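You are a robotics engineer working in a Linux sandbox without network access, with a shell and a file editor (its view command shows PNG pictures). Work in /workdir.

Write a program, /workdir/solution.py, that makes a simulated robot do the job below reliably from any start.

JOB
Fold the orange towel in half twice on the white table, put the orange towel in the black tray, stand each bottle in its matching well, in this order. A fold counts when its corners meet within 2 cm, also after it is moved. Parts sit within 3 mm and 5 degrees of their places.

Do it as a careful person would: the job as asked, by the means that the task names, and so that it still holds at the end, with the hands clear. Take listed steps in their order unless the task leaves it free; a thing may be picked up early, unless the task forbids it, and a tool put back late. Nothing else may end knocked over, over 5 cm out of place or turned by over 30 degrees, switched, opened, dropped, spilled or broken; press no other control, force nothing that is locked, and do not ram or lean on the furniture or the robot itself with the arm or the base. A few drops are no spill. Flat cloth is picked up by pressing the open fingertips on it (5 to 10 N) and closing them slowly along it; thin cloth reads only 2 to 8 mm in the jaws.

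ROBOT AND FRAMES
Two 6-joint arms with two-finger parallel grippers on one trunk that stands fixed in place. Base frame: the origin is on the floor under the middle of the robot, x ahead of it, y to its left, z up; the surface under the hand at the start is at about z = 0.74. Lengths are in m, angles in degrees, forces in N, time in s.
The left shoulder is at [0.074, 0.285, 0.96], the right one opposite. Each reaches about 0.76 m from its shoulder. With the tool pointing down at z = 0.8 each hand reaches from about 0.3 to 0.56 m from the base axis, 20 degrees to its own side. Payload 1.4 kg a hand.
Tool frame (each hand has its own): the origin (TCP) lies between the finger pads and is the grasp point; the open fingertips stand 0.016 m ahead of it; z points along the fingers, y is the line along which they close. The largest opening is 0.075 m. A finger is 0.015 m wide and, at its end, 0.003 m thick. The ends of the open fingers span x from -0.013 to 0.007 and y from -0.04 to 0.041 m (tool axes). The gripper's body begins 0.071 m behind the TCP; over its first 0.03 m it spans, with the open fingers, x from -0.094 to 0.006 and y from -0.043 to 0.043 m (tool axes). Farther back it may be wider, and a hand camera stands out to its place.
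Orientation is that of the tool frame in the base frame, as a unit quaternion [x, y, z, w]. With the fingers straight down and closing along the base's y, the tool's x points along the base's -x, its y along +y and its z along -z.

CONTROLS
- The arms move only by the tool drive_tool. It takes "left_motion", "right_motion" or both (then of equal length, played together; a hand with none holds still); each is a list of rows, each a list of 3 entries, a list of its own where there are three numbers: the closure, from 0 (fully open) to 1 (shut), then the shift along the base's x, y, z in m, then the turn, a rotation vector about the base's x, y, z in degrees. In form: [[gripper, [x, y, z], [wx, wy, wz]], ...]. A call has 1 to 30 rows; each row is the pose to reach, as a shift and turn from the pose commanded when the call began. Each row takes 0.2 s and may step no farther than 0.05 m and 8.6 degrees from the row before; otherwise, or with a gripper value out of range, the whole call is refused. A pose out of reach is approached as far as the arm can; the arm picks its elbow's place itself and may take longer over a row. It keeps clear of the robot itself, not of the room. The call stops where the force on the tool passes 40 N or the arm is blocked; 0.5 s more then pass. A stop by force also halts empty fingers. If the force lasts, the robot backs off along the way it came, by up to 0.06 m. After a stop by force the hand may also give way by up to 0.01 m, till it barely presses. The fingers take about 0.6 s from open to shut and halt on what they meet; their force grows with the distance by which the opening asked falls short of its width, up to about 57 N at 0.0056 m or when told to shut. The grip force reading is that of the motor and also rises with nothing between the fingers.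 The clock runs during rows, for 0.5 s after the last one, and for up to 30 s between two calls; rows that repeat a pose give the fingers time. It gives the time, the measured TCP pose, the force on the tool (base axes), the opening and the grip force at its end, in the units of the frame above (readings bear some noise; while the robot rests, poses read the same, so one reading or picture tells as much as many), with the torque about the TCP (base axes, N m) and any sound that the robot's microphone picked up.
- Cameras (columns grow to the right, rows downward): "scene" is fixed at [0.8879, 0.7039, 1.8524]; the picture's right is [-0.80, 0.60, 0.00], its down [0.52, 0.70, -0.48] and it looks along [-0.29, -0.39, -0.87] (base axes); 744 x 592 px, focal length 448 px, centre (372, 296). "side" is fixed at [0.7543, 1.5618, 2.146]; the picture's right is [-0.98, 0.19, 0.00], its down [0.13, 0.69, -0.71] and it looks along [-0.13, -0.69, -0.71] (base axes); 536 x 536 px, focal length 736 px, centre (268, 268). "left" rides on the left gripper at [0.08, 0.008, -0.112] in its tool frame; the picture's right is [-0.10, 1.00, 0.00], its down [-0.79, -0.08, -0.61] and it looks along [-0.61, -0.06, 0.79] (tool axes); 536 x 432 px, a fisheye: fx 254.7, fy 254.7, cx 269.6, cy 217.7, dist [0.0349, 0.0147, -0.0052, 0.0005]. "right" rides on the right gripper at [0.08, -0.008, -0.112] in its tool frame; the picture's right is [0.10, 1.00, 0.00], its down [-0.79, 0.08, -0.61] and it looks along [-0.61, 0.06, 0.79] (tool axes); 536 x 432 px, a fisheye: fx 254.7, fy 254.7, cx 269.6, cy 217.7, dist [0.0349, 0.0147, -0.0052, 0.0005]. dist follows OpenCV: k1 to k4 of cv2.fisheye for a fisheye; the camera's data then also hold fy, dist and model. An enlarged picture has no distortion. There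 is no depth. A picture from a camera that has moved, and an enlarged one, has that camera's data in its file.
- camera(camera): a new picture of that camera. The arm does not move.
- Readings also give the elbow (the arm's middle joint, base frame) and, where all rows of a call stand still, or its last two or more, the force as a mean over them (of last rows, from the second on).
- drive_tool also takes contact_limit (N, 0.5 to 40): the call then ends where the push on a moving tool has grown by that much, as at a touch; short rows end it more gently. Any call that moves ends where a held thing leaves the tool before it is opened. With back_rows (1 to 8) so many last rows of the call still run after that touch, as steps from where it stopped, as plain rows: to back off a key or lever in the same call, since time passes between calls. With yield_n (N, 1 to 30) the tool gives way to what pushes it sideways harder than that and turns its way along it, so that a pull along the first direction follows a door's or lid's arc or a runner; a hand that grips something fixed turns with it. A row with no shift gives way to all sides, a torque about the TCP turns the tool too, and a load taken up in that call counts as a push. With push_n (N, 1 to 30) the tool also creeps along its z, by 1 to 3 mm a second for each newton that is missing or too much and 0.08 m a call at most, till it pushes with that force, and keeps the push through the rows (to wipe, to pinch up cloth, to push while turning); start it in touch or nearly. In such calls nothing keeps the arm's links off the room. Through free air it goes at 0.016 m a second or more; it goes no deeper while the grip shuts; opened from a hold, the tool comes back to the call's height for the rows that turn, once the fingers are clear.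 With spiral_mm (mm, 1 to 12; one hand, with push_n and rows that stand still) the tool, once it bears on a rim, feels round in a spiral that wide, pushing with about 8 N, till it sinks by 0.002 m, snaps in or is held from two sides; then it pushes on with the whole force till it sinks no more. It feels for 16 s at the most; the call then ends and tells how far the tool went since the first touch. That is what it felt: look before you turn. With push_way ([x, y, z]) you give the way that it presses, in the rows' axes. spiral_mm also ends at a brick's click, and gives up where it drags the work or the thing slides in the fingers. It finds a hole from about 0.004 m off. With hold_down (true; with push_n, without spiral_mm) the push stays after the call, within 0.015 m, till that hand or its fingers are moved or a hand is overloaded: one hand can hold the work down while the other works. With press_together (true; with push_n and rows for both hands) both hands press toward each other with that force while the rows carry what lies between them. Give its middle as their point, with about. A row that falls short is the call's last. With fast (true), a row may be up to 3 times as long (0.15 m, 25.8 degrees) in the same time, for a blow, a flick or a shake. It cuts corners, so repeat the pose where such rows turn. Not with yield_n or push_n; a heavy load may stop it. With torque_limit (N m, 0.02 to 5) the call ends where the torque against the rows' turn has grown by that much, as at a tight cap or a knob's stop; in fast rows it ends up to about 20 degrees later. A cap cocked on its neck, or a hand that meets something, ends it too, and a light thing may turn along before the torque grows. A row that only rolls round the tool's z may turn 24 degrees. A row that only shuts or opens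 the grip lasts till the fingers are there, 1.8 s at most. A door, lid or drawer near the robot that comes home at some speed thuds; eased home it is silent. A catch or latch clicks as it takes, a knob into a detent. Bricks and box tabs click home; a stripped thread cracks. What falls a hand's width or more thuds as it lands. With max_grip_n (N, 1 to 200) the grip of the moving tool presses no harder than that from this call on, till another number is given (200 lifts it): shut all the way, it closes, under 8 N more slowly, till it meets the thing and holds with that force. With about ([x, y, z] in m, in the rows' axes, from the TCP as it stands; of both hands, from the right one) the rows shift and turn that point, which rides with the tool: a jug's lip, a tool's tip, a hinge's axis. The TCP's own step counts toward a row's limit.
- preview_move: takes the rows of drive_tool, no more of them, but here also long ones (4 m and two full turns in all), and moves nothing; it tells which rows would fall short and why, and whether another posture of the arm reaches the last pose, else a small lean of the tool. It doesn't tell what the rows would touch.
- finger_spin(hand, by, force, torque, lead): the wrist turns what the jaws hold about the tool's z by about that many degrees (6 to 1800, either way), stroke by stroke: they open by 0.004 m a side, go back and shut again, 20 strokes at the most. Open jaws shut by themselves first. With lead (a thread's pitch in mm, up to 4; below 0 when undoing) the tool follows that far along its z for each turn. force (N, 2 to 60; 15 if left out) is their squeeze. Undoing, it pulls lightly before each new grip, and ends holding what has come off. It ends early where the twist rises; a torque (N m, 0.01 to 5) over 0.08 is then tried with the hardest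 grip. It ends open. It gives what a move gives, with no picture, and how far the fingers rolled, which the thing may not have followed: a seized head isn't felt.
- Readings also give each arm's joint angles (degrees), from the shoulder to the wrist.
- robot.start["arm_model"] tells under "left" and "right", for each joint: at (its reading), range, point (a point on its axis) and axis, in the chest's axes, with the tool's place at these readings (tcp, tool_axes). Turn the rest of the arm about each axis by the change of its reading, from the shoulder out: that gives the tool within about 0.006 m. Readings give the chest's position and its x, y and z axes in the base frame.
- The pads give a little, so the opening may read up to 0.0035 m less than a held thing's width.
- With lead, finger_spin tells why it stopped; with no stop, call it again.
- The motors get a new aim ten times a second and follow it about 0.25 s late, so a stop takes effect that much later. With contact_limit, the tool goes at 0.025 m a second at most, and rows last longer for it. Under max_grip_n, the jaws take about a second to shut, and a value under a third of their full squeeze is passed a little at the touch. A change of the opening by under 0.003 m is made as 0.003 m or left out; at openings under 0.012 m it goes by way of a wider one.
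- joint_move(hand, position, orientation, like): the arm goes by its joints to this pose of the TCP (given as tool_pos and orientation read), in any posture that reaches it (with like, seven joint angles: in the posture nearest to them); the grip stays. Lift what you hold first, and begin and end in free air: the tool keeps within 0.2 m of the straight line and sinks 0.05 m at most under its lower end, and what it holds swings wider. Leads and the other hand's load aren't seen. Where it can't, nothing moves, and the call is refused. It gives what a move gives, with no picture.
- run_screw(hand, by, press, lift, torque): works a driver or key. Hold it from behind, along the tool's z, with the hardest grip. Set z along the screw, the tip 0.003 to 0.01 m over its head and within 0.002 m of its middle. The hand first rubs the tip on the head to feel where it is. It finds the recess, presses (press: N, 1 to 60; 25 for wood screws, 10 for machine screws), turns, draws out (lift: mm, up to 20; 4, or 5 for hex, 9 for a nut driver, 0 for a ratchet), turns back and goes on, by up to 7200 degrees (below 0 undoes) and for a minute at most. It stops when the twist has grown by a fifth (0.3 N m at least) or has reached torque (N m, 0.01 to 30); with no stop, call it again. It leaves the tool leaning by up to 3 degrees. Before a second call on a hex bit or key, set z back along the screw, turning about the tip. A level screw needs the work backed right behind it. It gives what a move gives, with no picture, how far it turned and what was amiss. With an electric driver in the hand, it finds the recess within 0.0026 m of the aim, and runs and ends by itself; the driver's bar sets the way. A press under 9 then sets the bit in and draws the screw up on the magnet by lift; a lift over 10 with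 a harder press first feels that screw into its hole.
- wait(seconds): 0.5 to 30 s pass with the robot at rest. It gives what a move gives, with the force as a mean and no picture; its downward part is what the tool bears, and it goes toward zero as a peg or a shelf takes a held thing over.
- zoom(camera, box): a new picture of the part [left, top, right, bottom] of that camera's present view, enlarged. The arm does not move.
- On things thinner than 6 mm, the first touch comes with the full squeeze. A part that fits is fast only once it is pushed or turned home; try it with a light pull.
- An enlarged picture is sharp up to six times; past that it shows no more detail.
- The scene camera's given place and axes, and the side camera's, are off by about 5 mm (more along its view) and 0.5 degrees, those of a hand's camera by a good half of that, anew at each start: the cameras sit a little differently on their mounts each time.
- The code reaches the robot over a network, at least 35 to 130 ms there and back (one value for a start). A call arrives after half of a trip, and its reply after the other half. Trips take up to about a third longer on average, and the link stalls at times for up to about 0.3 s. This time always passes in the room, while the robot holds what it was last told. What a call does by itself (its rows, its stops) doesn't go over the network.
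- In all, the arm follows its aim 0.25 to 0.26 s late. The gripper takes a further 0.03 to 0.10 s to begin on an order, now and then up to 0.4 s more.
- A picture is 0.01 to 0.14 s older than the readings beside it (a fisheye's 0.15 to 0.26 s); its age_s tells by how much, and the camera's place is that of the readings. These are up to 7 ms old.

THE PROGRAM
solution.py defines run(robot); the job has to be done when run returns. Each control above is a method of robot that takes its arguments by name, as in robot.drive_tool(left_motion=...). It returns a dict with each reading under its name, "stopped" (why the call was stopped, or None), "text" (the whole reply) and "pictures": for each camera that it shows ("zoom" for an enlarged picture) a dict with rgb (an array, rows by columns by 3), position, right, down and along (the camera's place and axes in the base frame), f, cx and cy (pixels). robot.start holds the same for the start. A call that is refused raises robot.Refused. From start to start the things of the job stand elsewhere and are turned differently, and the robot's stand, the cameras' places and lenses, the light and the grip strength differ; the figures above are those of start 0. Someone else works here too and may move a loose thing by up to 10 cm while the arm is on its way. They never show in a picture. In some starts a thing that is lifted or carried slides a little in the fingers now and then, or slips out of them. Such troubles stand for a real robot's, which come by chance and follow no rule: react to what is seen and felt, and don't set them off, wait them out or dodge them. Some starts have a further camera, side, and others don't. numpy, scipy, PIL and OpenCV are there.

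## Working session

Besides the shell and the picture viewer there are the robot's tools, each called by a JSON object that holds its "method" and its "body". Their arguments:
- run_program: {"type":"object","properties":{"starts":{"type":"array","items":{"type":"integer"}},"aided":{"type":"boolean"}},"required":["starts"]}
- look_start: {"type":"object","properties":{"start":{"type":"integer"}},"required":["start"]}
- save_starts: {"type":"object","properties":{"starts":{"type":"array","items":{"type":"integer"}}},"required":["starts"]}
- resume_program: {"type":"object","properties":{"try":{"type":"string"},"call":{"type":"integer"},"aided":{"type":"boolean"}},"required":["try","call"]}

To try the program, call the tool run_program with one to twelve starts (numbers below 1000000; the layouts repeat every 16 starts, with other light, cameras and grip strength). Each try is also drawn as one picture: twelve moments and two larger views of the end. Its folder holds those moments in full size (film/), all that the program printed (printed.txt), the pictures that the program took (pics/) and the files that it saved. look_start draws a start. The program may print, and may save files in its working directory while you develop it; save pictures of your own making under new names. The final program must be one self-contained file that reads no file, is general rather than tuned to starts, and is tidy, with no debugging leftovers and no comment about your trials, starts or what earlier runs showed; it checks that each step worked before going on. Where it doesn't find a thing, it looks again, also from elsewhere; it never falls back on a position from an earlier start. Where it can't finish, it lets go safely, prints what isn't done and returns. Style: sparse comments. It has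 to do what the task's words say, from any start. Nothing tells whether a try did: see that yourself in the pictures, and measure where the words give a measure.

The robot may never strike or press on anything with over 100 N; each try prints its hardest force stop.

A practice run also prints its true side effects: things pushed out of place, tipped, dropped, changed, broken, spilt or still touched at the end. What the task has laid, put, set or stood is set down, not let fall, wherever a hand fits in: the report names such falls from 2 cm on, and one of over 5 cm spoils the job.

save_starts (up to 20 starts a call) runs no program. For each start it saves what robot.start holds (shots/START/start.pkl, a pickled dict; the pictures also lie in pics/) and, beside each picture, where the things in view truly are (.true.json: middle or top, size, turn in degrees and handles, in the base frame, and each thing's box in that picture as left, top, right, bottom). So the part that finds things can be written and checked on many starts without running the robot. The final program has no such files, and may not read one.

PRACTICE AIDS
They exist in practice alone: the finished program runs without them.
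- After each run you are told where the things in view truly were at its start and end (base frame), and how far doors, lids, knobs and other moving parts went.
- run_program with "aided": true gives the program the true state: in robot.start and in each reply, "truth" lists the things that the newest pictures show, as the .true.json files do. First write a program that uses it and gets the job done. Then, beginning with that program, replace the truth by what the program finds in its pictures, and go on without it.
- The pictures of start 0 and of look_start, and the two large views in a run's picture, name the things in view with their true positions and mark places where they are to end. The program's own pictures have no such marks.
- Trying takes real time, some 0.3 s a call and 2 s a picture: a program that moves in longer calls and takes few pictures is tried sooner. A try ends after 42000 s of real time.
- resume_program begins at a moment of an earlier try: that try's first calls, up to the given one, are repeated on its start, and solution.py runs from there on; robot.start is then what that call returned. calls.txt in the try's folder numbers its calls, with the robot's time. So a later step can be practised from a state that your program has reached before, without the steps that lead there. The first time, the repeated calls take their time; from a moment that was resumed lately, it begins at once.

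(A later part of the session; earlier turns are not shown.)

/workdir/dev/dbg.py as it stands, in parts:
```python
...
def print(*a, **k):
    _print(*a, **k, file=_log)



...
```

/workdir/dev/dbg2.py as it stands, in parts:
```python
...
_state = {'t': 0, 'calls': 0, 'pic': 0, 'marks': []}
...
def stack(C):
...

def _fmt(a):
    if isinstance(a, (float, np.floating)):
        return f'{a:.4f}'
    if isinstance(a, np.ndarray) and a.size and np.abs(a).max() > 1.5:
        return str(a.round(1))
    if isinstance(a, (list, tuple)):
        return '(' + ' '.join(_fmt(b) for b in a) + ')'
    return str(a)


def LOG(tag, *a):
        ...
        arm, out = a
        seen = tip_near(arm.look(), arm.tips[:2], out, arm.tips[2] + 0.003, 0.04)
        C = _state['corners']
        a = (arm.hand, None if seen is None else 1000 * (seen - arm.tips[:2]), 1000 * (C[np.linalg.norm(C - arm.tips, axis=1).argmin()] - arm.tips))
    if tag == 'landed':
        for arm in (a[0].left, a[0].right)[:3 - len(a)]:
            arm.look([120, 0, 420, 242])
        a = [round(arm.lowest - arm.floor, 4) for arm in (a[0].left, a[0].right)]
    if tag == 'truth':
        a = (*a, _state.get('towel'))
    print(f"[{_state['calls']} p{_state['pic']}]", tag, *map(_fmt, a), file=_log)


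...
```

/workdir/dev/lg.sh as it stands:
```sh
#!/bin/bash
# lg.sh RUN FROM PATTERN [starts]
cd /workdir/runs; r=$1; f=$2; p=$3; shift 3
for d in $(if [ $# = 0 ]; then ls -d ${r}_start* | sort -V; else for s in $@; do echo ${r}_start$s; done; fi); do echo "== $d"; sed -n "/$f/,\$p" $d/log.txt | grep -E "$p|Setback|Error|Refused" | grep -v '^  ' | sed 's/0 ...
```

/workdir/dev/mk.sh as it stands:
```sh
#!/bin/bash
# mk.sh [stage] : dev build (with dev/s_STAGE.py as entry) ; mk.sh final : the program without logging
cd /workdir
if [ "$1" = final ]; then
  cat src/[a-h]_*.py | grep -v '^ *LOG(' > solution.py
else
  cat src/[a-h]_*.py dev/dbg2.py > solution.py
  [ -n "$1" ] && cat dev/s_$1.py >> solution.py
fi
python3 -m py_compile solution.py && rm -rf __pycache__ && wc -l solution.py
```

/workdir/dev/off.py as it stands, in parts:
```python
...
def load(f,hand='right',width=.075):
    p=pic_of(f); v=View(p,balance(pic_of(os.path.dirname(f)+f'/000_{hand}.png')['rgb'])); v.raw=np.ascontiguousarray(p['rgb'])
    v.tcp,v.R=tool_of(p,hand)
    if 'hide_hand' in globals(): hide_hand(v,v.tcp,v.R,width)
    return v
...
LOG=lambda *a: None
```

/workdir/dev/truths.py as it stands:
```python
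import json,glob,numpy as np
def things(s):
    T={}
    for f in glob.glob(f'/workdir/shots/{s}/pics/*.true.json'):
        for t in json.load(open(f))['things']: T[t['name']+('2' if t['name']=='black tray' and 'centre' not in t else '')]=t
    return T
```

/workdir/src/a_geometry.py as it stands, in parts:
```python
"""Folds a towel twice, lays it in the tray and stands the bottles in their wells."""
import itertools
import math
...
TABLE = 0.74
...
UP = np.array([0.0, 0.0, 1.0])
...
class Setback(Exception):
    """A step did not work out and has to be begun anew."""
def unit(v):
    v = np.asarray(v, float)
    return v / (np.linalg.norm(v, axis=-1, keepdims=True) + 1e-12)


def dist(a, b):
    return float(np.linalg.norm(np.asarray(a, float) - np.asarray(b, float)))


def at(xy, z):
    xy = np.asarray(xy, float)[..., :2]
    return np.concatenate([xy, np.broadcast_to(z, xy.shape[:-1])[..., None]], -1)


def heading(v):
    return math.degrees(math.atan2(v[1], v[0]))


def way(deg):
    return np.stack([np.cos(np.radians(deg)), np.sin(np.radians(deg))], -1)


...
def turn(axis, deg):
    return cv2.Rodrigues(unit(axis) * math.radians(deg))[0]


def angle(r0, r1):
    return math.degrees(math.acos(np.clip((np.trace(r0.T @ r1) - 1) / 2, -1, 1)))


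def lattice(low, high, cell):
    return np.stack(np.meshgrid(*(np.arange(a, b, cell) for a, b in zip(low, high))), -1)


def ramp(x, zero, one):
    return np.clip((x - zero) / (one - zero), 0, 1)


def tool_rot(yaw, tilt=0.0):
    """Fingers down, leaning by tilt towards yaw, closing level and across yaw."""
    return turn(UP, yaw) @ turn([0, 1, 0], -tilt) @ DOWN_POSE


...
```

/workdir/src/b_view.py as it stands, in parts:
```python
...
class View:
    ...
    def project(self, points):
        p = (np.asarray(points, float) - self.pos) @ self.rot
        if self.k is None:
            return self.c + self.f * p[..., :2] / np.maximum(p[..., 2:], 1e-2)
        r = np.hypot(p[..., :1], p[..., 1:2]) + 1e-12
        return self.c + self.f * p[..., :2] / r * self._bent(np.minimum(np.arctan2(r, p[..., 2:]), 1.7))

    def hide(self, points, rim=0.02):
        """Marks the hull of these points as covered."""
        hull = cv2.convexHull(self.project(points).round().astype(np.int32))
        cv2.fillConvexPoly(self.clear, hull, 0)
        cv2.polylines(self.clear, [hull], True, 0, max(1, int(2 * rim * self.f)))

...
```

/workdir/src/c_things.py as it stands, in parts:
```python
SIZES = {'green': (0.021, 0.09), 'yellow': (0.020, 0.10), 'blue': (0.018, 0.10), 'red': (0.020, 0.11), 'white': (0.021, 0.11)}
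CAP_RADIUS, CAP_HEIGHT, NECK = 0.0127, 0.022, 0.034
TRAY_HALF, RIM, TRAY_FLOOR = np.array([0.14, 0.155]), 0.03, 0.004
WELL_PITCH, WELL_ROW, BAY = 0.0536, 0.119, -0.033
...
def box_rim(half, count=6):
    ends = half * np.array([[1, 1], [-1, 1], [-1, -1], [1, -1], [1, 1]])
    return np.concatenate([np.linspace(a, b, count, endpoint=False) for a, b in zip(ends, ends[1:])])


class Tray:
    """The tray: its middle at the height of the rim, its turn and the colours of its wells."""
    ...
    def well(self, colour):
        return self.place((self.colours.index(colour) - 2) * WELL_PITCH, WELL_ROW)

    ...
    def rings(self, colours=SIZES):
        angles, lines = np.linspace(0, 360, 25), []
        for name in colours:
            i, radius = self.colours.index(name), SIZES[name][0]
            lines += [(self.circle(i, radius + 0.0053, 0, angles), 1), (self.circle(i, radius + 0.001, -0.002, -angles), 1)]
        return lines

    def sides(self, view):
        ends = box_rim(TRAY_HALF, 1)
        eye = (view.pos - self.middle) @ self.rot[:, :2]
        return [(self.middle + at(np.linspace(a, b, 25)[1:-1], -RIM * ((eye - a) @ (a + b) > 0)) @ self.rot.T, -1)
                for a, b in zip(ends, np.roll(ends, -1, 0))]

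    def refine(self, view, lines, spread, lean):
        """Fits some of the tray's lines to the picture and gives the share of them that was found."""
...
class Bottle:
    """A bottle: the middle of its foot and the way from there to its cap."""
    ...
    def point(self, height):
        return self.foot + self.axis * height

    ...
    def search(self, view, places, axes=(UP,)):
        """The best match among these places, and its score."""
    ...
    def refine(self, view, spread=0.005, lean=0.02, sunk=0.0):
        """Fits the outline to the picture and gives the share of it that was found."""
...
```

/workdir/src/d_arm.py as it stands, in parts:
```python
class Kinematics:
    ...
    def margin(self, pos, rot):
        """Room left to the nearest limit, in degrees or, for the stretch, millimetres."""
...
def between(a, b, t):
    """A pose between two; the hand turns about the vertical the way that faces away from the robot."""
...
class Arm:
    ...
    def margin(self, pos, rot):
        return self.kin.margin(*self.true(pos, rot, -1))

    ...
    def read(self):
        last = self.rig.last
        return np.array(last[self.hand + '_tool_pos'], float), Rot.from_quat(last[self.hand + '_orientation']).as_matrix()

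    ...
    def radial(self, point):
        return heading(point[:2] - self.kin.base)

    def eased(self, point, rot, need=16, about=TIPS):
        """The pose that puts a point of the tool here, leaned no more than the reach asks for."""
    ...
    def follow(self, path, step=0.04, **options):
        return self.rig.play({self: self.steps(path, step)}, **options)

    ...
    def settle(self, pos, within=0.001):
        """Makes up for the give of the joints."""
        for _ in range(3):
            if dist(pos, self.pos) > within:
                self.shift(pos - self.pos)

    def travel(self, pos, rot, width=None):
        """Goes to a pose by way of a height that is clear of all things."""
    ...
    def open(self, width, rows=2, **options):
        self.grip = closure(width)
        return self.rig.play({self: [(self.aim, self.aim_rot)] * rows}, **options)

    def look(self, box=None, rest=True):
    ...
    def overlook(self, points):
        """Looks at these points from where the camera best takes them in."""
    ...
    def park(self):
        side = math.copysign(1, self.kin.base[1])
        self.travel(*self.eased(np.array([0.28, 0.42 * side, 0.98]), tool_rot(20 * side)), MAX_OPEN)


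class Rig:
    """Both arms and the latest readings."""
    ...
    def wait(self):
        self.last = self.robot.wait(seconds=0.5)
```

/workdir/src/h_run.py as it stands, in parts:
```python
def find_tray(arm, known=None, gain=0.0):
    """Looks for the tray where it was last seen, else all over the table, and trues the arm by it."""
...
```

View /tmp/m.png

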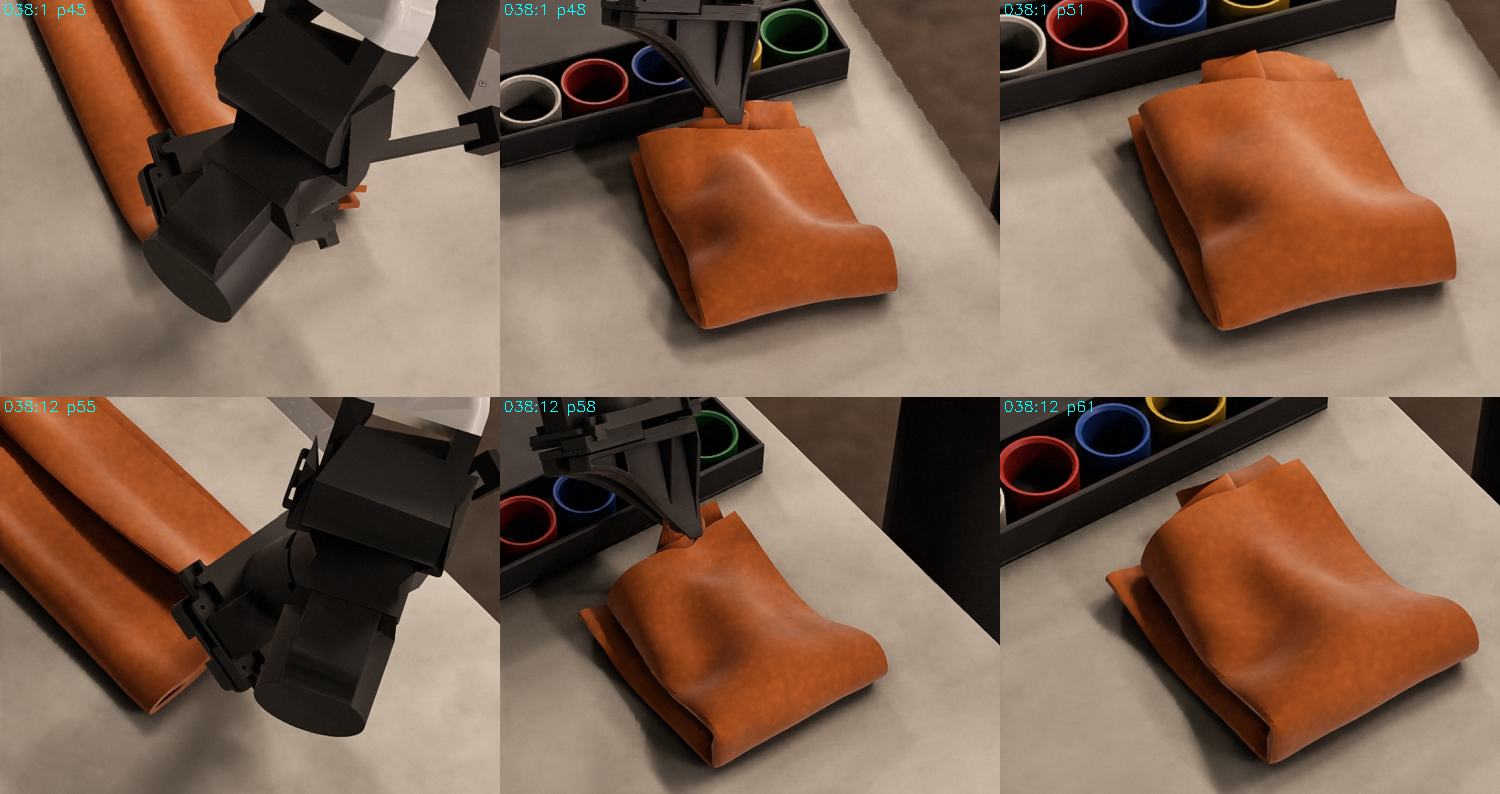

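```bash
cd /workdir && cat > src/g_bottles.py <<'E'
TILTS = np.arange(-10, 81, 5)
SWINGS = np.arange(-90, 91, 10)
ROOMY, TIGHT = 0.016, 0.005
PLAY = 0.009

Grasp = namedtuple('Grasp', 'room height rot')


def hand_points(width):
    """Points on the fingers, the gripper's body and the camera, in the tool's frame."""
    points = [[x, side * (width / 2 + y), 0.016 - 0.087 * t] for t in np.linspace(0, 1, 9) for side in (-1, 1)
              for x in np.linspace(0.007, -0.009 - 0.07 * t, 2 + round(6 * t)) for y in (0, 0.004 + 0.016 * t)]
    points += itertools.product(np.linspace(-0.094, 0.006, 6), np.linspace(-0.05, 0.05, 6), [-0.071])
    points += itertools.product((-0.1, -0.05, 0.0), (-0.05, 0, 0.05), (-0.11, -0.16))
    points += itertools.product((0.06, 0.08, 0.1), (-0.028, -0.008, 0.012), (-0.096, -0.13))
    return np.array(points + [[0.03, 0, -0.12]])


def grip_height(bottle, tilt):
    """Bottles are held below the shoulder, or by the cap where the hand lies too low for that."""
    return max(0.053, bottle.height - 0.045) if tilt < 57 else bottle.height - CAP_HEIGHT / 2


class Stand:
    """All the ways in which the hand can hold a bottle that stands at one place."""

    def __init__(self, job, bottle):
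        arm, self.bottle = job.arm, bottle
        self.heights = np.array([grip_height(bottle, tilt) for tilt in TILTS])
        self.rots = np.array([[tool_rot(arm.radial(bottle.foot) + swing, tilt) for swing in SWINGS] for tilt in TILTS])
        places = bottle.foot + UP * self.heights[:, None]
        reach = np.array([[min(arm.margin(place + UP * rise, rot) for rise in (0, 0.055)) for rot in rots]
                          for place, rots in zip(places, self.rots)])
        self.points = places[:, None, None] + hand_points(2 * (bottle.radius + PLAY)) @ self.rots.swapaxes(-1, -2)
        self.free = np.minimum(np.minimum(job.floor_gap(self.points).min(-1) + 0.006, (reach - 8) / 700), ROOMY)
        self.strain = 2e-5 * (np.abs(TILTS - 15)[:, None] + 0.5 * np.abs(SWINGS))
        self.gaps = {}

    def rooms(self, others):
        for other in others:
            if other not in self.gaps:
                self.gaps[other] = other.gap(self.points).min(-1)
        return np.min([self.free] + [self.gaps[other] for other in others], 0) - self.strain

    def grasp(self, others, tilt=None):
        rooms = self.rooms(others)
        i = rooms.max(1).argmax() if tilt is None else tilt
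        return Grasp(rooms[i].max(), self.heights[i], self.rots[i, rooms[i].argmax()])


def transfer(start, goal, others):
    """The best two grasps, of one tilt, that take a bottle from one stand to another."""
    rooms = [stand.rooms(others).max(1) for stand in (start, goal)]
    tilt = (np.minimum(*rooms) + 0.1 * sum(rooms)).argmax()
    return start.grasp(others, tilt), goal.grasp(others, tilt)


class BottleJob:
    """Stands each bottle in the well of its colour, with the right arm."""

    def __init__(self, rig, tray):
        self.rig, self.arm, self.tray = rig, rig.right, tray
        self.bottles, self.learnt = {}, np.zeros(3)

    def home(self, colour):
        return Bottle(colour, at(self.tray.well(colour), TABLE + TRAY_FLOOR))

    def seated(self, colour):
        bottle = self.bottles.get(colour)
        return bottle is not None and bottle.upright and dist(bottle.foot[:2], self.tray.well(colour)[:2]) < 0.015

    def others(self, colour):
        return [bottle for bottle in self.bottles.values() if bottle.colour != colour]

    def floor_gap(self, points):
        """Height of points over the table, the tray and the towel in it."""
        local = (at(points, 0) - self.tray.middle) @ self.tray.rot[:, :2]
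        tray, towel = self.tray.gap(points), (np.abs(local - [0, BAY]) - 0.1).max(-1)
        height = points[..., 2] - TABLE
        return np.min([height, np.maximum(tray, height - RIM), np.maximum(towel, height - 0.055)], 0)

    def on_table(self, points, border=0.0):
        x, y = np.moveaxis(points[..., :2] - self.tray.middle[:2], -1, 0)
        return (x > border - 0.175) & (x < 0.535 - border) & (y > border - 0.405)

    def screen(self, view, colour):
        """Hides what stands in front of a bottle or might be taken for it."""
        view = copy.copy(view)
        view.clear = view.clear.copy()
        for other in self.others(colour):
            if colour == 'white' or colour not in self.bottles or dist(other.foot, view.pos) < dist(self.bottles[colour].foot, view.pos):
                view.hide(other.hull(view), 0.004)
        return view

    def spot(self, view, colour, places):
        """The bottle of this colour, if the picture shows it standing at one of these places."""
        view = self.screen(view, colour)
        score, bottle = Bottle(colour).search(view, places)
        if score < 0.9:
            LOG('spot', colour, score)
            return None
        bottle.refine(view, 0.008)
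        found = bottle.refine(view, 0.003)
        LOG('spot', colour, score, found, bottle)
        return bottle if found > (0.85 if colour == 'white' else 0.7) else None

    def survey(self):
        """Looks over the table till it has seen all the bottles that are not in their wells."""
        self.bottles = {colour: self.home(colour) for colour in SIZES if self.seated(colour)}
        places = at(lattice(self.tray.middle[:2] - [0.22, 0.45], self.tray.middle[:2] + [0.5, 0.35], 0.007), TABLE)
        places = places[self.on_table(places, -0.03) & (self.tray.gap(places) > 0)]
        for shift in ([0, -0.28], [0.27, -0.22], [0.25, 0], [-0.07, -0.3], [0.12, -0.33], [0.35, -0.1], [0.25, 0.15]):
            missing = [colour for colour in SIZES if colour not in self.bottles]
            if not missing:
                break
            view = self.arm.overlook(at(self.tray.middle[:2] + shift + box_rim(np.array([0.16, 0.14]), 2), TABLE + 0.05))
            for colour in missing:
                bottle = self.spot(view, colour, places)
                if bottle:
                    self.bottles[colour] = Bottle(colour, self.dropped(view, bottle.foot))

    @staticmethod
    def dropped(view, foot):
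        """Where the line of sight to a foot meets the table, weighed against the distance that its size tells."""
        ray = unit(foot - view.pos)
        return at(foot + 0.5 * ray * (TABLE - foot[2]) / ray[2], TABLE)

    def plan(self):
        """The bottle to move next, its two grasps and where it goes; the order is the one that leaves most room."""
        todo = [colour for colour, bottle in self.bottles.items() if not self.seated(colour)]
        starts = {colour: Stand(self, self.bottles[colour]) for colour in todo}
        goals = {colour: Stand(self, self.home(colour)) for colour in todo}

        @functools.cache
        def best(left):
            options = [(0.0, None)] if not left else []
            for colour in left:
                others = [goals[b.colour].bottle if b.colour in todo and b.colour not in left else b for b in self.others(colour)]
                direct = min(grasp.room for grasp in transfer(starts[colour], goals[colour], others))
                relayed = min(starts[colour].grasp(others).room, goals[colour].grasp(others).room) - 0.005
                cost = (ROOMY - max(direct, relayed)) ** 2
                options.append((cost + best(left - {colour})[0], (colour, direct >= relayed)))
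            return min(options, key=lambda option: option[0])

        colour, direct = best(frozenset(todo))[1]
        goal = goals[colour] if direct else self.layby(starts[colour], goals[colour])
        return colour, *transfer(starts[colour], goal, self.others(colour)), goal.bottle, direct

    def free_places(self, colour, near, count=6):
        """Free places on the table in easy reach, the nearest first."""
        places = at(lattice(self.tray.middle[:2] - [0.2, 0.4], self.tray.middle[:2] + [0.4, 0.2], 0.03), TABLE).reshape(-1, 3)
        out = np.linalg.norm(places[:, :2] - self.arm.kin.base, axis=1)
        gap = np.min([self.tray.gap(places)] + [other.gap(places) for other in self.others(colour)], 0)
        score = np.minimum(gap, 0.08) - 0.3 * np.abs(out - 0.48) - 0.05 * np.linalg.norm(places - near, axis=1) + self.on_table(places, 0.06)
        return places[np.argsort(-score)[:count]]

    def layby(self, start, goal):
        """A place to set a bottle down and take it anew, where one grasp can't bring it to its well."""
        colour, others = start.bottle.colour, self.others(start.bottle.colour)
        stands = [Stand(self, Bottle(colour, place)) for place in self.free_places(colour, start.bottle.foot)]
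        return max(stands, key=lambda stand: min(g.room for g in transfer(start, stand, others) + transfer(stand, goal, others)))

    def pick(self, colour, grasp):
        """Grips a bottle; gives its foot and axis in the tool's frame."""
        arm, bottle = self.arm, self.bottles[colour]
        hover = bottle.height - grasp.height + 0.035
        arm.travel(*arm.eased(bottle.foot + UP * (grasp.height + hover), grasp.rot, 10, np.zeros(3)), 2 * (bottle.radius + PLAY))
        view = arm.look()
        for name, other in list(self.bottles.items()):
            if name == colour or not self.seated(name) and dist(other.foot, bottle.foot) < 0.1:
                seen = self.spot(view, name, at(lattice(other.foot[:2] - 0.035, other.foot[:2] + 0.036, 0.005), TABLE))
                if name == colour and seen is None:
                    raise Setback(f'the {colour} bottle is not where it was')
                bottle = seen if name == colour else bottle
        LOG('hover', colour, 1000 * (bottle.foot - self.bottles[colour].foot), bottle.axis)
        grip = bottle.foot + UP * grasp.height
        arm.follow([(grip + UP * (hover - 0.01), grasp.rot)], 0.02)
        arm.settle(grip + UP * (hover - 0.01), 0.003)
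        arm.shift(UP * (0.01 - hover), 0.012)
        for _ in range(3):
            found = bottle.refine(self.screen(arm.look(), colour), 0.005)
            miss = bottle.foot + UP * grasp.height - arm.pos
            LOG('straddle', found, 1000 * miss, bottle.axis)
            if found < 0.55:
                raise Setback(f'the {colour} bottle is not between the fingers')
            if np.linalg.norm(miss[:2]) < 0.0025 and abs(miss[2]) < 0.005:
                break
            arm.shift(miss)
        held = Bottle(colour, (bottle.foot - arm.pos) @ arm.rot * [1, 0, 1], unit(bottle.axis @ arm.rot * [1, 0, 1]))
        arm.open(0.0, max_grip_n=30)
        self.check(held)
        return held

    def check(self, held):
        LOG('width', self.arm.width, self.rig.last['stopped'])
        if self.arm.width < 0.018:
            raise Setback(f'the {held.colour} bottle left the fingers')

    def in_hand(self, held, pose=None):
        pos, rot = pose or (self.arm.pos, self.arm.rot)
        return Bottle(held.colour, pos + rot @ held.foot, rot @ held.axis)

    def regard(self, held, view, spread, lean, sunk=0.0):
        """Measures anew how the bottle sits in the fingers."""
        bottle = self.in_hand(held)
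        found = bottle.refine(view, spread, lean, sunk)
        foot, axis = (bottle.foot - self.arm.pos) @ self.arm.rot, bottle.axis @ self.arm.rot
        LOG('regard', found, 1000 * (foot - held.foot), np.degrees(axis - held.axis))
        held.foot, held.axis = foot, axis
        return found

    def holding(self, held, foot, rot, up=UP):
        """The pose, turned about like rot, that holds the bottle upright with its foot here."""
        rot = cv2.Rodrigues(np.cross(rot @ held.axis, up))[0] @ rot
        return foot - rot @ held.foot, rot

    def carry(self, held, foot, rot):
        """Takes the bottle to a place, low over the table where the way is free and over all else where not."""
        arm, others = self.arm, self.others(held.colour)
        begin, first = self.in_hand(held).foot, arm.aim_rot
        hull = np.concatenate([hand_points(arm.width), held.foot + 0.7 * held.radius * np.array([[1, 0, 0], [-1, 0, 0]])])

        def route(via, least):
            stops = np.array([begin[:2], via, foot[:2]])
            run = np.cumsum([0, dist(stops[0], via), dist(via, stops[2]) + 1e-6])
            shares = np.linspace(0, 1, 3 + int(max(run[-1] / 0.025, angle(first, rot) / 7)))
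            xy = np.stack([np.interp(shares * run[-1], run, c) for c in stops.T], -1)
            feet = at(xy, np.maximum(TABLE + 0.025 + 0.05 * ramp(self.tray.gap(xy), 0.09, 0.04), least))
            poses = [self.holding(held, p, between((p, first), (p, rot), t)[1]) for p, t in zip(feet, shares)]
            points = np.array([pos + hull @ r.T for pos, r in poses[1:]])
            room = min([0.025] + [min(o.gap(points).min(), o.gap(feet[1:]).min() - held.radius) for o in others])
            return room - 0.02 * run[-1], poses

        straight = (begin + foot)[:2] / 2
        vias = [straight] + [p[:2] + 0.09 * way(out) for p in (begin, foot) for out in range(0, 360, 45)]
        room, poses = max((route(via, 0) for via in vias if self.on_table(via, 0.02) and via[0] > 0.2), key=lambda r: r[0], default=(0, None))
        LOG('route', room)
        if room < 0.008:
            poses = route(straight, TABLE + 0.135)[1]
        poses = [arm.eased(pos, r, 8, np.zeros(3)) for pos, r in poses] + [self.holding(held, foot, rot)]
        for leg in (poses[:1], poses[1:]):
            arm.follow(leg, 0.03)
            self.check(held)
            if self.rig.last['stopped']:
                raise Setback('the arm was stopped')

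    def sight(self, held, sharp, sunk=0.0):
        """Finds the held bottle and its well in one picture; gives the step from its foot to the well's mouth."""
        arm, colour, tray = self.arm, held.colour, self.near
        view = arm.look()
        if sharp:
            u = view.project(tray.well(colour) + UP * 0.025)
            view = arm.look([int(np.clip(u[0], 110, 420)) - 105, int(np.clip(u[1], 90, 340)) - 85,
                             int(np.clip(u[0], 110, 420)) + 105, int(np.clip(u[1], 90, 340)) + 85], False)
        self.regard(held, view, *((0.0015, 0.015) if sharp else (0.005, 0.08)), sunk)
        for bottle in self.others(colour) + [self.in_hand(held)]:
            view.hide((Bottle(bottle.colour, tray.well(bottle.colour) - UP * (RIM - TRAY_FLOOR))
                       if self.seated(bottle.colour) else bottle).hull(view), 0.006)
        if sharp:
            found = tray.refine(view, tray.rings() + tray.rings([colour]) * 2, 0.002, 0.012)
        else:
            found = [tray.refine(view, tray.rings() + tray.sides(view), spread, 0.02) for spread in (0.008, 0.003)][-1]
        step = tray.well(colour) - self.in_hand(held).foot
        LOG('sight', found, 1000 * step, np.degrees(tray.rot[:2, 2] - self.in_hand(held).axis[:2]), self.tray.colours.index(colour), colour)
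        if found < 0.5:
            raise Setback('the wells are not where they were')
        return step

    def insert(self, held, rot):
        """Brings the bottle over its well by sight and lowers it in."""
        arm, colour = self.arm, held.colour
        self.near = copy.copy(self.tray)
        self.near.middle = self.tray.middle + self.learnt
        self.carry(held, self.near.well(colour) + [0, -0.045, 0.045], rot)
        self.sight(held, False)
        for attempt in range(5):
            pos, turned = self.holding(held, self.near.well(colour) + UP * 0.014, arm.rot, self.near.rot[:, 2])
            arm.follow([(arm.aim + at(pos - arm.pos, 0), turned @ arm.rot.T @ arm.aim_rot),
                        (arm.aim + pos - arm.pos, turned @ arm.rot.T @ arm.aim_rot)], 0.015)
            for _ in range(4):
                step = self.sight(held, True)
                if np.linalg.norm(step[:2]) < 0.0012:
                    break
                arm.settle(arm.pos + step + UP * 0.012, 0.0008)
            before, step = arm.pos, self.near.well(colour) - self.in_hand(held).foot
            arm.shift(step - UP * 0.013, 0.005)
            self.rig.wait()
            sunk = before[2] - arm.pos[2] + step[2]
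            LOG('sunk', sunk, 1000 * (arm.pos - before - step), arm.force)
            self.check(held)
            if sunk > 0.007:
                break
            arm.shift(UP * 0.025, 0.01)
        else:
            raise Setback(f'the {colour} bottle would not go into its well')
        arm.shift(UP * (sunk - RIM + TRAY_FLOOR - 0.002), 0.005)
        LOG('seat', before[2] - arm.pos[2] + step[2], arm.force)
        self.learnt = self.near.well(colour) - self.tray.well(colour)

    def set_down(self, held, foot, rot):
        arm = self.arm
        self.carry(held, foot + UP * 0.02, rot)
        self.regard(held, arm.look(), 0.005, 0.08)
        pos, turned = self.holding(held, foot + UP * 0.02, arm.rot)
        arm.follow([(arm.aim + pos - arm.pos, turned @ arm.rot.T @ arm.aim_rot)])
        for _ in range(8):
            before = arm.pos[2]
            arm.shift(-UP * 0.007, 0.004)
            LOG('lower', 1000 * (arm.pos[2] - before), 1000 * (self.in_hand(held).foot[2] - TABLE), arm.force)
            if before - arm.pos[2] < 0.003 and self.in_hand(held).foot[2] < TABLE + 0.02:
                break

    def release(self, held):
        arm = self.arm
        arm.open(2 * (held.radius + PLAY), max_grip_n=200)
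        top = self.in_hand(held).point(held.height)[2]
        arm.follow([arm.eased(at(arm.aim, z), arm.aim_rot, 8, np.zeros(3)) for z in np.linspace(arm.aim[2], top + 0.04, 5)[1:]], 0.02)

    def move_next(self):
        colour, pick, place, goal, direct = self.plan()
        LOG('plan', colour, direct, pick.room, place.room, [(heading(-g.rot[:, 0]), math.degrees(math.acos(-g.rot[2, 2]))) for g in (pick, place)])
        held = self.pick(colour, pick)
        del self.bottles[colour]
        if direct:
            self.insert(held, place.rot)
        else:
            self.set_down(held, goal.foot, place.rot)
        self.release(held)
        self.bottles[colour] = goal
        LOG('placed', self.rig, colour)

    def stand_all(self):
        self.survey()
        for _ in range(12):
            if all(self.seated(colour) for colour in self.bottles):
                break
            self.move_next()

E
sed -i 's/^import itertools/import copy\nimport functools\nimport itertools/' src/a_geometry.py
python3 --version
cat > dev/t_plan.py <<'E'
exec(open('/workdir/dev/off.py').read()); exec(open('/workdir/dev/truths.py').read())
NAMES={'wax':'green','compound':'yellow','sealant':'blue','polish':'red','glaze':'white'}
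class R: pass
for s in map(int,sys.argv[1:]) if sys.argv[1:] else range(16):
    r=R(); r.start=pickle.load(open(f'/workdir/shots/{s}/start.pkl','rb')); rig=Rig(r); T=things(s)
    job=BottleJob(rig,Tray(at(T['black tray']['centre'],.77),0,tuple(SIZES)))
    job.bottles={c:Bottle(c,at(T[n+' bottle']['centre'],TABLE)) for n,c in NAMES.items()}
    out=[]; t=time.time()
    while not all(job.seated(c) for c in SIZES) and len(out)<9:
        c,a,b,goal,direct=job.plan(); job.bottles[c]=goal
        out.append(f"{c[:1]}{'' if direct else '*'} t{math.degrees(math.acos(-a.rot[2,2])):.0f} {heading(-a.rot[:,0]):.0f}>{heading(-b.rot[:,0]):.0f} {1000*a.room:.0f}/{1000*b.room:.0f}")
    print(s,' | '.join(out),f'{time.time()-t:.0f}s')
E
python3 dev/t_plan.py
```

```text
Python 3.13.15
0 g t40 -5>55 16/16 | b t35 7>43 16/16 | y t15 -32>-1 16/16 | r t15 -8>29 16/16 | w t15 -9>25 16/16 2s
1 g t45 -2>49 15/15 | y t15 -15>24 16/16 | b t15 -11>19 16/16 | r t15 -18>25 16/16 | w t25 -11>12 16/16 2s
2 g t40 25>69 16/16 | b t25 11>57 16/16 | r t15 -1>31 16/16 | y t15 -5>2 16/15 | w t25 -71>7 15/15 2s
3 g t20 -4>49 16/15 | b t40 1>39 16/16 | y t15 -10>4 16/16 | r t15 -28>25 16/16 | w t25 -19>12 16/16 2s
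4 b t50 -5>11 15/15 | w t30 -14>25 16/16 | r t20 -23>8 16/16 | g t10 -16>39 16/16 | y t15 -34>4 16/16 3s
5 g t10 -16>58 16/16 | b t25 -3>43 16/16 | y t15 -7>-0 16/16 | r t15 -54>28 16/16 | w t15 -25>24 16/16 3s
6 b t35 3>39 16/16 | r t15 -8>25 16/16 | g t15 -8>49 16/16 | y t15 -17>4 16/16 | w t25 -93>12 15/16 3s
7 g t40 -1>59 16/16 | y t15 -14>23 16/16 | b t15 -30>18 16/16 | w t25 -1>40 16/16 | r t15 -12>3 16/16 2s
8 b t20 9>48 16/16 | w t40 59>40 15/16 | r t35 -1>4 16/15 | g t10 13>57 16/16 | y t35 -1>2 16/15 2s
9 b t15 -20>31 16/16 | w t30 -18>25 16/16 | r t25 -19>8 16/16 | g t50 -15>39 15/15 | y t15 -12>4 16/16 2s
10 g t50 13>69 15/15 | y t15 -6>32 16/16 | b t15 5>27 16/16 | w t25 22>47 16/16 | r t25 95>1 12/15 2s
11 b t20 -0>40 16/16 | w t40 -13>34 16/16 | r t35 1>7 16/15 | g t10 -20>49 16/16 | y t15 -2>4 16/16 2s
12 b t60 -2>20 15/15 | w t40 -4>34 16/16 | r t35 2>7 16/15 | g t10 -7>49 16/16 | y t15 1>4 16/16 2s
13 b t15 -32>31 16/16 | w t30 -17>25 16/16 | r t20 -10>8 16/16 | g t40 -9>39 16/16 | y t15 -28>4 16/16 2s
14 b t20 -1>40 16/16 | w t40 -3>34 15/16 | r t35 -11>7 16/15 | g t75 7>19 12/14 | y t15 -7>4 16/16 2s
15 r t25 19>43 16/16 | b t60 3>18 15/15 | g t10 -3>59 16/16 | y t15 -25>3 16/16 | w t25 -55>10 16/16 2s
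```

```bash
cd /workdir && python3 - <<'E'
import re
p='src/g_bottles.py'; s=open(p).read()
s=s.replace("def __init__(self, job, bottle):\n        arm, self.bottle","def __init__(self, job, bottle, flattest=90):\n        arm, self.bottle")
s=s.replace("        self.strain = 2e-5 * (np.abs(TILTS - 15)[:, None] + 0.5 * np.abs(SWINGS))","        self.strain = 2e-5 * (np.abs(TILTS - 15)[:, None] + 0.5 * np.abs(SWINGS)) + (TILTS > flattest)[:, None]")
s=s.replace("Stand(self, self.home(colour)) for","Stand(self, self.home(colour), 45) for")
open(p,'w').write(s)
p='dev/dbg2.py'; s=open(p).read()
s=s.replace("def _fmt(a):\n","""NAMES = {'green': 'wax', 'yellow': 'compound', 'blue': 'sealant', 'red': 'polish', 'white': 'glaze'}


def true_of(name):
    return next((t for t in _state.get('all', []) if t['name'] == name and 'centre' in t), None)


def _fmt(a):
    if isinstance(a, Bottle):
        t = true_of(NAMES[a.colour] + ' bottle')
        return f'foot {_fmt(1000 * a.foot)} err {t and _fmt(1000 * (a.point(a.height / 2) - t["centre"]))}'
""")
s=s.replace("    if tag == 'truth':\n","""    if tag == 'sight':
        b, t = true_of(NAMES[a[-1]] + ' bottle'), true_of('black tray')
        if b and t:
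            well = np.array(t['centre']) + turn(UP, t['yaw'] + 90) @ [(a[-2] - 2) * WELL_PITCH, WELL_ROW, 0.015]
            a = (*a[:-2], 'true', 1000 * (well - at(b['centre'], b['foot_top_z'][0])), b['tilt'])
    if tag == 'placed':
        b, t = true_of(NAMES[a[1]] + ' bottle'), true_of('black tray')
        a = (a[1], b and (b['centre'], b['tilt']), t and (t['centre'], t['yaw']))
    if tag == 'truth':
""")
open(p,'w').write(s)
E
cat > dev/s_bot.py <<'E'


def stage(robot):
    rig = Rig(robot)
    rig.left.park()
    tray = find_tray(rig.right, find_tray(rig.right, None, 1.0), 0.6)
    LOG('keep', rig, tray)
    BottleJob(rig, tray).stand_all()
E
python3 dev/t_plan.py 1 4 10 12 14 15; dev/mk.sh bot
```

```text
1 g t45 -2>49 15/15 | y t15 -15>24 16/16 | b t15 -11>19 16/16 | r t15 -18>25 16/16 | w t25 -11>12 16/16 2s
4 w t30 -14>25 16/16 | r t20 -23>8 16/16 | b t45 -5>11 10/15 | g t10 -16>39 16/16 | y t15 -34>4 16/16 2s
10 w t25 22>47 16/16 | g t45 13>69 15/15 | y t15 -6>32 16/16 | b t15 5>27 16/16 | r t25 95>1 12/15 2s
12 w t40 -4>34 16/16 | r t35 2>7 16/15 | g t10 -7>49 16/16 | y t15 1>24 16/16 | b* t60 8>-3 15/15 | b t25 -3>-0 16/15 3s
14 w t40 -3>34 15/16 | b t20 -1>40 16/16 | r t35 -11>7 16/15 | y t15 -7>4 16/16 | g* t75 7>-10 12/12 | g t10 -10>-1 16/15 3s
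15 r t25 19>43 16/16 | g t10 -3>59 16/16 | y t15 -25>23 16/16 | b* t55 3>-10 15/15 | b t20 -10>-2 16/15 | w t25 -55>10 16/16 3s
1590 solution.py
```

{"method": "run_program", "body": {"starts": [0,14], "aided": true}}

```text
start 0: the program ran to its end; ended at 126 s after 118 calls; force stops 0; side effects: pk sealant is still touched; picture: runs/039_start0/film.png
truly, at the start (base frame, m): orange towel middle [0.423, 0.229, 0.76], its own corners [[0.398, 0.278, 0.743], [0.293, 0.218, 0.743], [0.557, 0.095, 0.746], [0.434, 0.325, 0.747]], 35% lying open; white table top [0.55, 0.065, 0.74], turned -90.0 degrees; black tray top [0.37, -0.158, 0.744], turned -90.0 degrees; glaze bottle middle [0.266, -0.332, 0.795], turned 4.0 degrees; polish bottle middle [0.383, -0.345, 0.795], turned -53.0 degrees; sealant bottle middle [0.661, -0.224, 0.79], turned -32.0 degrees; compound bottle middle [0.274, -0.435, 0.79], turned 103.0 degrees; wax bottle middle [0.682, -0.352, 0.785], turned -171.0 degrees; black tray middle [0.37, -0.125, 0.755], turned -90.0 degrees
truly, at the end (base frame, m): orange towel middle [0.423, 0.229, 0.76], its own corners [[0.398, 0.278, 0.743], [0.293, 0.218, 0.743], [0.557, 0.095, 0.746], [0.434, 0.325, 0.747]], 35% lying open; white table top [0.55, 0.065, 0.74], turned -90.0 degrees; black tray top [0.37, -0.158, 0.744], turned -90.0 degrees; glaze bottle middle [0.266, -0.332, 0.795], turned 4.0 degrees; polish bottle middle [0.383, -0.345, 0.795], turned -53.0 degrees; sealant bottle middle [0.366, -0.01, 0.836], turned 7.0 degrees; compound bottle middle [0.274, -0.435, 0.79], turned 103.0 degrees; wax bottle middle [0.261, -0.005, 0.789], turned -110.0 degrees; black tray middle [0.37, -0.125, 0.755], turned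 -90.0 degrees

start 14: the program ran to its end; ended at 45 s after 37 calls; force stops 0; side effects: pk glaze is still touched; picture: runs/039_start14/film.png
truly, at the start (base frame, m): orange towel middle [0.505, 0.301, 0.761], its own corners [[0.462, 0.36, 0.743], [0.394, 0.252, 0.743], [0.676, 0.253, 0.745], [0.519, 0.42, 0.744]], 30% lying open; white table top [0.65, 0.115, 0.74], turned -90.0 degrees; black tray top [0.47, -0.108, 0.744], turned -90.0 degrees; glaze bottle middle [0.437, -0.388, 0.795], turned -154.0 degrees; polish bottle middle [0.514, -0.387, 0.795], turned -126.0 degrees; sealant bottle middle [0.534, -0.306, 0.79], turned -42.0 degrees; compound bottle middle [0.339, -0.334, 0.79], turned 60.0 degrees; wax bottle middle [0.788, -0.207, 0.785], turned 98.0 degrees; black tray middle [0.47, -0.075, 0.755], turned -90.0 degrees
truly, at the end (base frame, m): orange towel middle [0.505, 0.301, 0.761], its own corners [[0.462, 0.36, 0.743], [0.394, 0.252, 0.743], [0.676, 0.253, 0.745], [0.519, 0.42, 0.744]], 30% lying open; white table top [0.65, 0.115, 0.74], turned -90.0 degrees; black tray top [0.47, -0.108, 0.744], turned -90.0 degrees; glaze bottle middle [0.591, -0.041, 0.852], turned -120.0 degrees; polish bottle middle [0.514, -0.387, 0.795], turned -126.0 degrees; sealant bottle middle [0.534, -0.306, 0.79], turned -42.0 degrees; compound bottle middle [0.339, -0.334, 0.79], turned 60.0 degrees; wax bottle middle [0.788, -0.207, 0.785], turned 98.0 degrees; black tray middle [0.47, -0.075, 0.755], turned -90.0 degrees
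```

```bash
cd /workdir && W=140 dev/lg.sh 039 'tray' '.'
```

```text
== 039_start0
[4 p1] tray right [ .3804 -0.141   .7665] -3.8859 [-.1256 -0.709   0.    ] [-.4677 -.5475  0.    ]
[7 p2] tray right [ .3834 -.1428  .7657] -4.2125 [ .2728 -.0905  0.    ] [-.3466 -.6703  0.    ]
[10 p3] spot green 1.4372 1.0000 foot [ 670.5 -391.9  739.2] err [-12.  -39.5  -0.8]
[10 p3] spot yellow 1.8418 1.0000 foot [ 268.6 -448.4  738.3] err [ -5.4 -12.3  -1.8]
[10 p3] spot blue 1.7974 1.0000 foot [ 661.3 -264.5  736.9] err [ -0.3 -40.4  -3.1]
[10 p3] spot red 1.7745 1.0000 foot [ 382.3 -364.9  738.6] err [ -1.2 -18.9  -1.5]
[10 p3] spot white 1.7025 .6000 foot [ 717.8 -565.6  742.6] err [ 451.8 -233.8    2.6]
[13 p4] spot white 1.5056 .2364 foot [ 443.4 -508.8  740. ] err [ 177.4 -176.8    0. ]
[16 p5] spot white 1.4352 .5484 foot [ 738.1 -554.6  743.4] err [ 471.9 -222.9    3.4]
[19 p6] spot white 1.7604 .9839 foot [ 262.9 -346.2  740.6] err [ -3.  -13.    0.6]
[19 p6] plan green True .0155 .0155 ((-8.5581 4.0000) (51.5318 4.0000))
[22 p7] spot green 1.3048 1.0000 foot [ 693.  -351.1  742. ] err [10.1  0.8  2. ]
[22 p7] spot blue 1.6465 1.0000 foot [ 680.1 -219.5  742.7] err [19.1  5.1  2.7]
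[22 p7] hover green [23.1 40.8  2. ] [-.0218 -.0025  .9998]
[26 p8] straddle .9661 [-4.4  2.6 -2.8] [-.0156 -.0028  .9999]
[29 p9] straddle .9545 [ 5.5 -0.6 15.8] [-.0135  .0045  .9999]
[32 p10] straddle 1.0000 [ -5.3   0.7 -12.1] [-.0365  .0019  .9993]
[34 p10] width .0395 None
[34 p10] route .0147
[35 p10] width .0395 None
[36 p10] width .0395 None
[38 p11] regard 1.0000 [-1.8 -0.1 -2.5] [ 2.1  0.2 -1.5]
[38 p11] sight .8650 [-11.4  64.7 -38.7] [.8269 0.577 ] true [-16.2  61.  -36. ] 3
[42 p13] regard .9677 [-.6508 -.1953  .7128] [-.0943 -.1762  .0649]
[42 p13] sight .9814 [ -6.7  -1.9 -12.4] [-.4211 -.0543] true [ -6.2  -3.  -10. ] 4
[47 p15] regard .9677 [ .1526  .3931 -.0662] [-.1881  .0648  0.131 ]
[47 p15] sight 1.0000 [  0.6  -0.1 -10.7] [-1.0404 -.8138] true [ 0.8 -1.  -9. ] 5
[49 p15] sunk .0075 [ 0.8  1.7 -7.5] [ 0.5  0.  -0.6]
[49 p15] width .0395 None
[50 p15] seat .0251 [-0.8 -0.3  2.9]
[52 p15] placed green ((.2620 -.0050 .8260) 5) ((.3700 -.1250 .7550) -9.0000)
[52 p15] plan blue True .0156 .0156 ((3.3750 35.0000) (39.6956 35.0000))
[55 p16] spot blue 1.2190 1.0000 foot [ 671.6 -222.3  740.9] err [10.6  2.   0.9]
[55 p16] hover blue [12.2 42.3  0.9] [.0006 .0053 1.    ]
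[59 p17] straddle .9362 [-4.8  0.4 -2. ] [-.0038  .0033  1.    ]
[62 p18] straddle .8947 [ 3.   0.8 13. ] [-.0065  .0005  1.    ]
[65 p19] straddle .9362 [-2.7  0.3 -3.8] [-.0113 -.0004  .9999]
[67 p19] width .0340 None
[67 p19] route .0182
[68 p19] width .0352 None
[69 p19] width .0338 None
[71 p20] regard 1.0000 [ 4.2 -0.3  6.2] [-2.4  0.3  1.7]
[71 p20] sight .9737 [  9.3  54.6 -33. ] [-3.6 -3.4] true [  6.  54. -34.] 1
[75 p22] regard .9583 [-.1062  .0899 -.7386] [-.2366 -.0473  .1781]
[75 p22] sight .9955 [ -5.2   1.  -19.6] [0.122  .1276] true [ -1.   3. -19.] 4
[81 p24] regard 1.0000 [-0.9  0.5  1.7] [ .5941 -.4347 -.4447]
[81 p24] sight 1.0000 [ -0.6  -1.7 -10.2] [.4057 .7087] true [  5.   2. -11.] 4
[87 p26] regard .9667 [ .4518 -.5303  .1084] [ .1939  .4198 -.1421]
[87 p26] sight 1.0000 [  0.5  -0.4 -11.5] [.8458 .4169] true [  6.   4. -13.] 4
[89 p26] sunk .0064 [ 1.6  1.5 -6.4] [-0.4  0.6 -0.4]
[89 p26] width .0338 None
[94 p28] regard .9677 [-.1779  .0471  .3582] [ .0732 -.0582 -.0537]
[94 p28] sight 1.0000 [ -0.5  -0.6 -15.2] [0.413 0.02 ] true [  5.   3. -17.] 3
[96 p28] sunk .0064 [ 1.6  2.1 -6.4] [-0.8  0.3  0.5]
[96 p28] width .0338 None
[101 p30] regard .9667 [-.1585  .1536 -.0513] [ .0303 -.2209 -.0224]
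[101 p30] sight .9954 [ -0.4   0.2 -13.3] [0.16  0.095] true [  5.   4. -15.] 3
[103 p30] sunk .0067 [ 1.5  2.3 -6.7] [-0.2  0.  -0.5]
[103 p30] width .0338 None
[108 p32] regard .9677 [ .1914  .3318 -.1522] [ .0765  .0539 -.0556]
[108 p32] sight 1.0000 [  0.1   0.7 -12.8] [.2171 .0551] true [  5.   5. -15.] 3
[110 p32] sunk .0058 [ 1.3  1.7 -5.8] [-0.5 -0.1  0.1]
[110 p32] width .0338 None
[115 p34] regard .9677 [-.3001 -.3007  .0667] [ .1144  .0469 -.0828]
[115 p34] sight 1.0000 [  0.1   0.7 -13.6] [-.0426 -.1721] true [  5.   4. -16.] 3
[117 p34] sunk .0049 [ 1.8  1.  -4.9] [ 0.  -0.3  0.4]
[117 p34] width .0338 None
[118 p34] crash Traceback (most recent call last):
<run_path>.Setback: the blue bottle would not go into its well
== 039_start14
[4 p1] tray right [ .4909 -.1022  .7648] -3.8992 [-1.4 -4.   0. ] [-3.2 -2.8  0. ]
[7 p2] mount right [-1.8 -0.4  0. ] 1.0000
[7 p2] tray right [ .5005 -.1064  .7614] -4.1254 [ .6046 -.6764  0.    ] [-3.1 -3.3  0. ]
[10 p3] spot green 1.0430 1.0000 foot [ 798.7 -263.1  738.2] err [ 10.4 -55.7  -1.8]
[10 p3] spot yellow 1.6488 1.0000 foot [ 354.1 -357.3  733.3] err [ 14.7 -22.8  -6.7]
[10 p3] spot blue 1.4718 1.0000 foot [ 548.7 -343.5  736.4] err [ 14.  -37.1  -3.6]
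[10 p3] spot red 1.3824 .8871 foot [ 518.8 -425.3  737.4] err [  5.3 -37.   -2.7]
[10 p3] spot white 1.5123 .4677 foot [ 329.5 -101.4  740. ] err [-107.5  286.6    0. ]
[13 p4] spot white 1.3749 .6290 foot [ 860.3 -533.   743.1] err [ 423.8 -143.2    3. ]
[16 p5] spot white 1.4679 .3871 foot [ 889.5 -500.4  740. ] err [ 452.5 -112.4    0. ]
[19 p6] spot white 1.4670 .5968 foot [ 320.8 -102.9  735.8] err [-117.2  285.8   -4.2]
[22 p7] spot white 1.4446 1.0000 foot [ 446.1 -410.7  741.5] err [  8.6 -21.8   1.5]
[22 p7] plan white True .0153 .0154 ((-6.0011 45.0000) (28.7168 45.0000))
[25 p8] spot red 1.0000 .7941 foot [ 510.  -397.2  738.7] err [ -3.8 -13.7  -1.5]
[25 p8] spot white 1.8524 .9722 foot [ 447.6 -399.9  736.1] err [ 10.8 -12.   -3.9]
[25 p8] hover white [ 1.2 10.9 -3.9] [ .0041 -.0014  1.    ]
[29 p9] straddle 1.0000 [ 2.5  2.3 -0.6] [-.0008 -.0031  1.    ]
[32 p10] straddle .9706 [ 2.3 -0.5  1.8] [-.0075  .0005  1.    ]
[33 p10] width .0398 None
[33 p10] route .0052
[34 p10] width .0396 None
[35 p10] width .0396 None
[37 p11] regard .9211 [ .9925 -.5489 -.2612] [-1.5  0.   1.6]
[37 p11] sight .2727 [  7.3  51.4 -38.2] [-3.7 -1.9] true [-13.8  85.  -26. ] 3
[37 p11] crash Traceback (most recent call last):
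<run_path>.Setback: the wells are not where they were
```

```bash
cd /workdir && wc -l dev/e*.py dev/t_*.py | tr '\n' ' '; grep -l "least_squares\|lstsq" dev/*.py /tmp/*.py 2>/dev/null; grep -h " tray " runs/03[258]*/log.txt | awk '{print $4,$0}' | sed 's/\[[0-9]* p[0-9]*\] tray [a-z]*//' | awk 'NR%2==0' | sed 's/\] \[.*//' | sed 's/\[[^]]*\]//' | awk '{printf "%s %.1f; ", substr($1,1,1),$2}'; python3 - <<'E'
import pickle
st=pickle.load(open('/workdir/shots/0/start.pkl','rb'))
for k,v in st['arm_model']['right'].items(): print(k,v)
E
```

```text
   26 dev/e1.py    26 dev/e10.py    35 dev/e11.py    31 dev/e12.py    23 dev/e13.py    34 dev/e14.py    35 dev/e15.py    32 dev/e16.py    33 dev/e2.py    23 dev/e3.py    34 dev/e4.py    35 dev/e5.py    33 dev/e6.py    36 dev/e7.py    18 dev/e8.py    14 dev/e9.py    21 dev/t_cam.py     8 dev/t_kin.py    12 dev/t_plan.py    18 dev/t_top.py   527 total dev/base.py
dev/t_cam.py
r -4.1; l 1.5; r 1.1; l 0.1; r 0.3; l -1.8; r -2.7; l -1.4; r 3.4; l 3.2; r 2.4; l -1.5; r 0.3; l 1.1; r -3.1; l -0.7; r -4.1; l 1.6; r 1.1; l 0.1; r 0.3; l -1.8; r -0.7; l -1.4; r 3.6; l 3.1; r 2.4; l -1.7; r 0.3; l 1.3; r -3.0; l -0.7; r -4.1; l 1.9; r 1.0; l 0.1; r 0.3; l -1.9; r -0.6; l -1.3; r 3.5; l 3.1; r 2.3; l -1.6; r 0.2; l 1.2; r -3.0; l -0.7; at [3.98, 13.55, 0.0, 94.19, 72.05, 89.67, 4.02]
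range [[-148.0, 173.0], [-88.0, 118.0], [0.0, 0.0], [2.0, 175.0], [-88.0, 88.0], [2.0, 178.0], [-118.0, 118.0]]
point [[0.06, -0.3, -0.0409], [0.08, -0.2986, 0.0], [0.08, -0.2986, 0.0], [0.1417, -0.2943, 0.2566], [0.3927, -0.2768, 0.2391], [0.4324, -0.2741, 0.1652], [0.3931, -0.2766, 0.1298]]
axis [[0.0, 0.0, 1.0], [-0.0694, 0.9976, 0.0], [0.0, 0.0, 0.0], [-0.0694, 0.9976, 0.0], [-0.0694, 0.9976, 0.0], [-0.9976, -0.0694, -0.0034], [0.003, 0.006, -1.0]]
slides [False, False, False, False, False, False, False]
tcp [0.3495, -0.2758, -0.0013]
tool_axes [[-1.0, 0.0007, -0.003], [0.0006, 1.0, 0.006], [0.003, 0.006, -1.0]]
```

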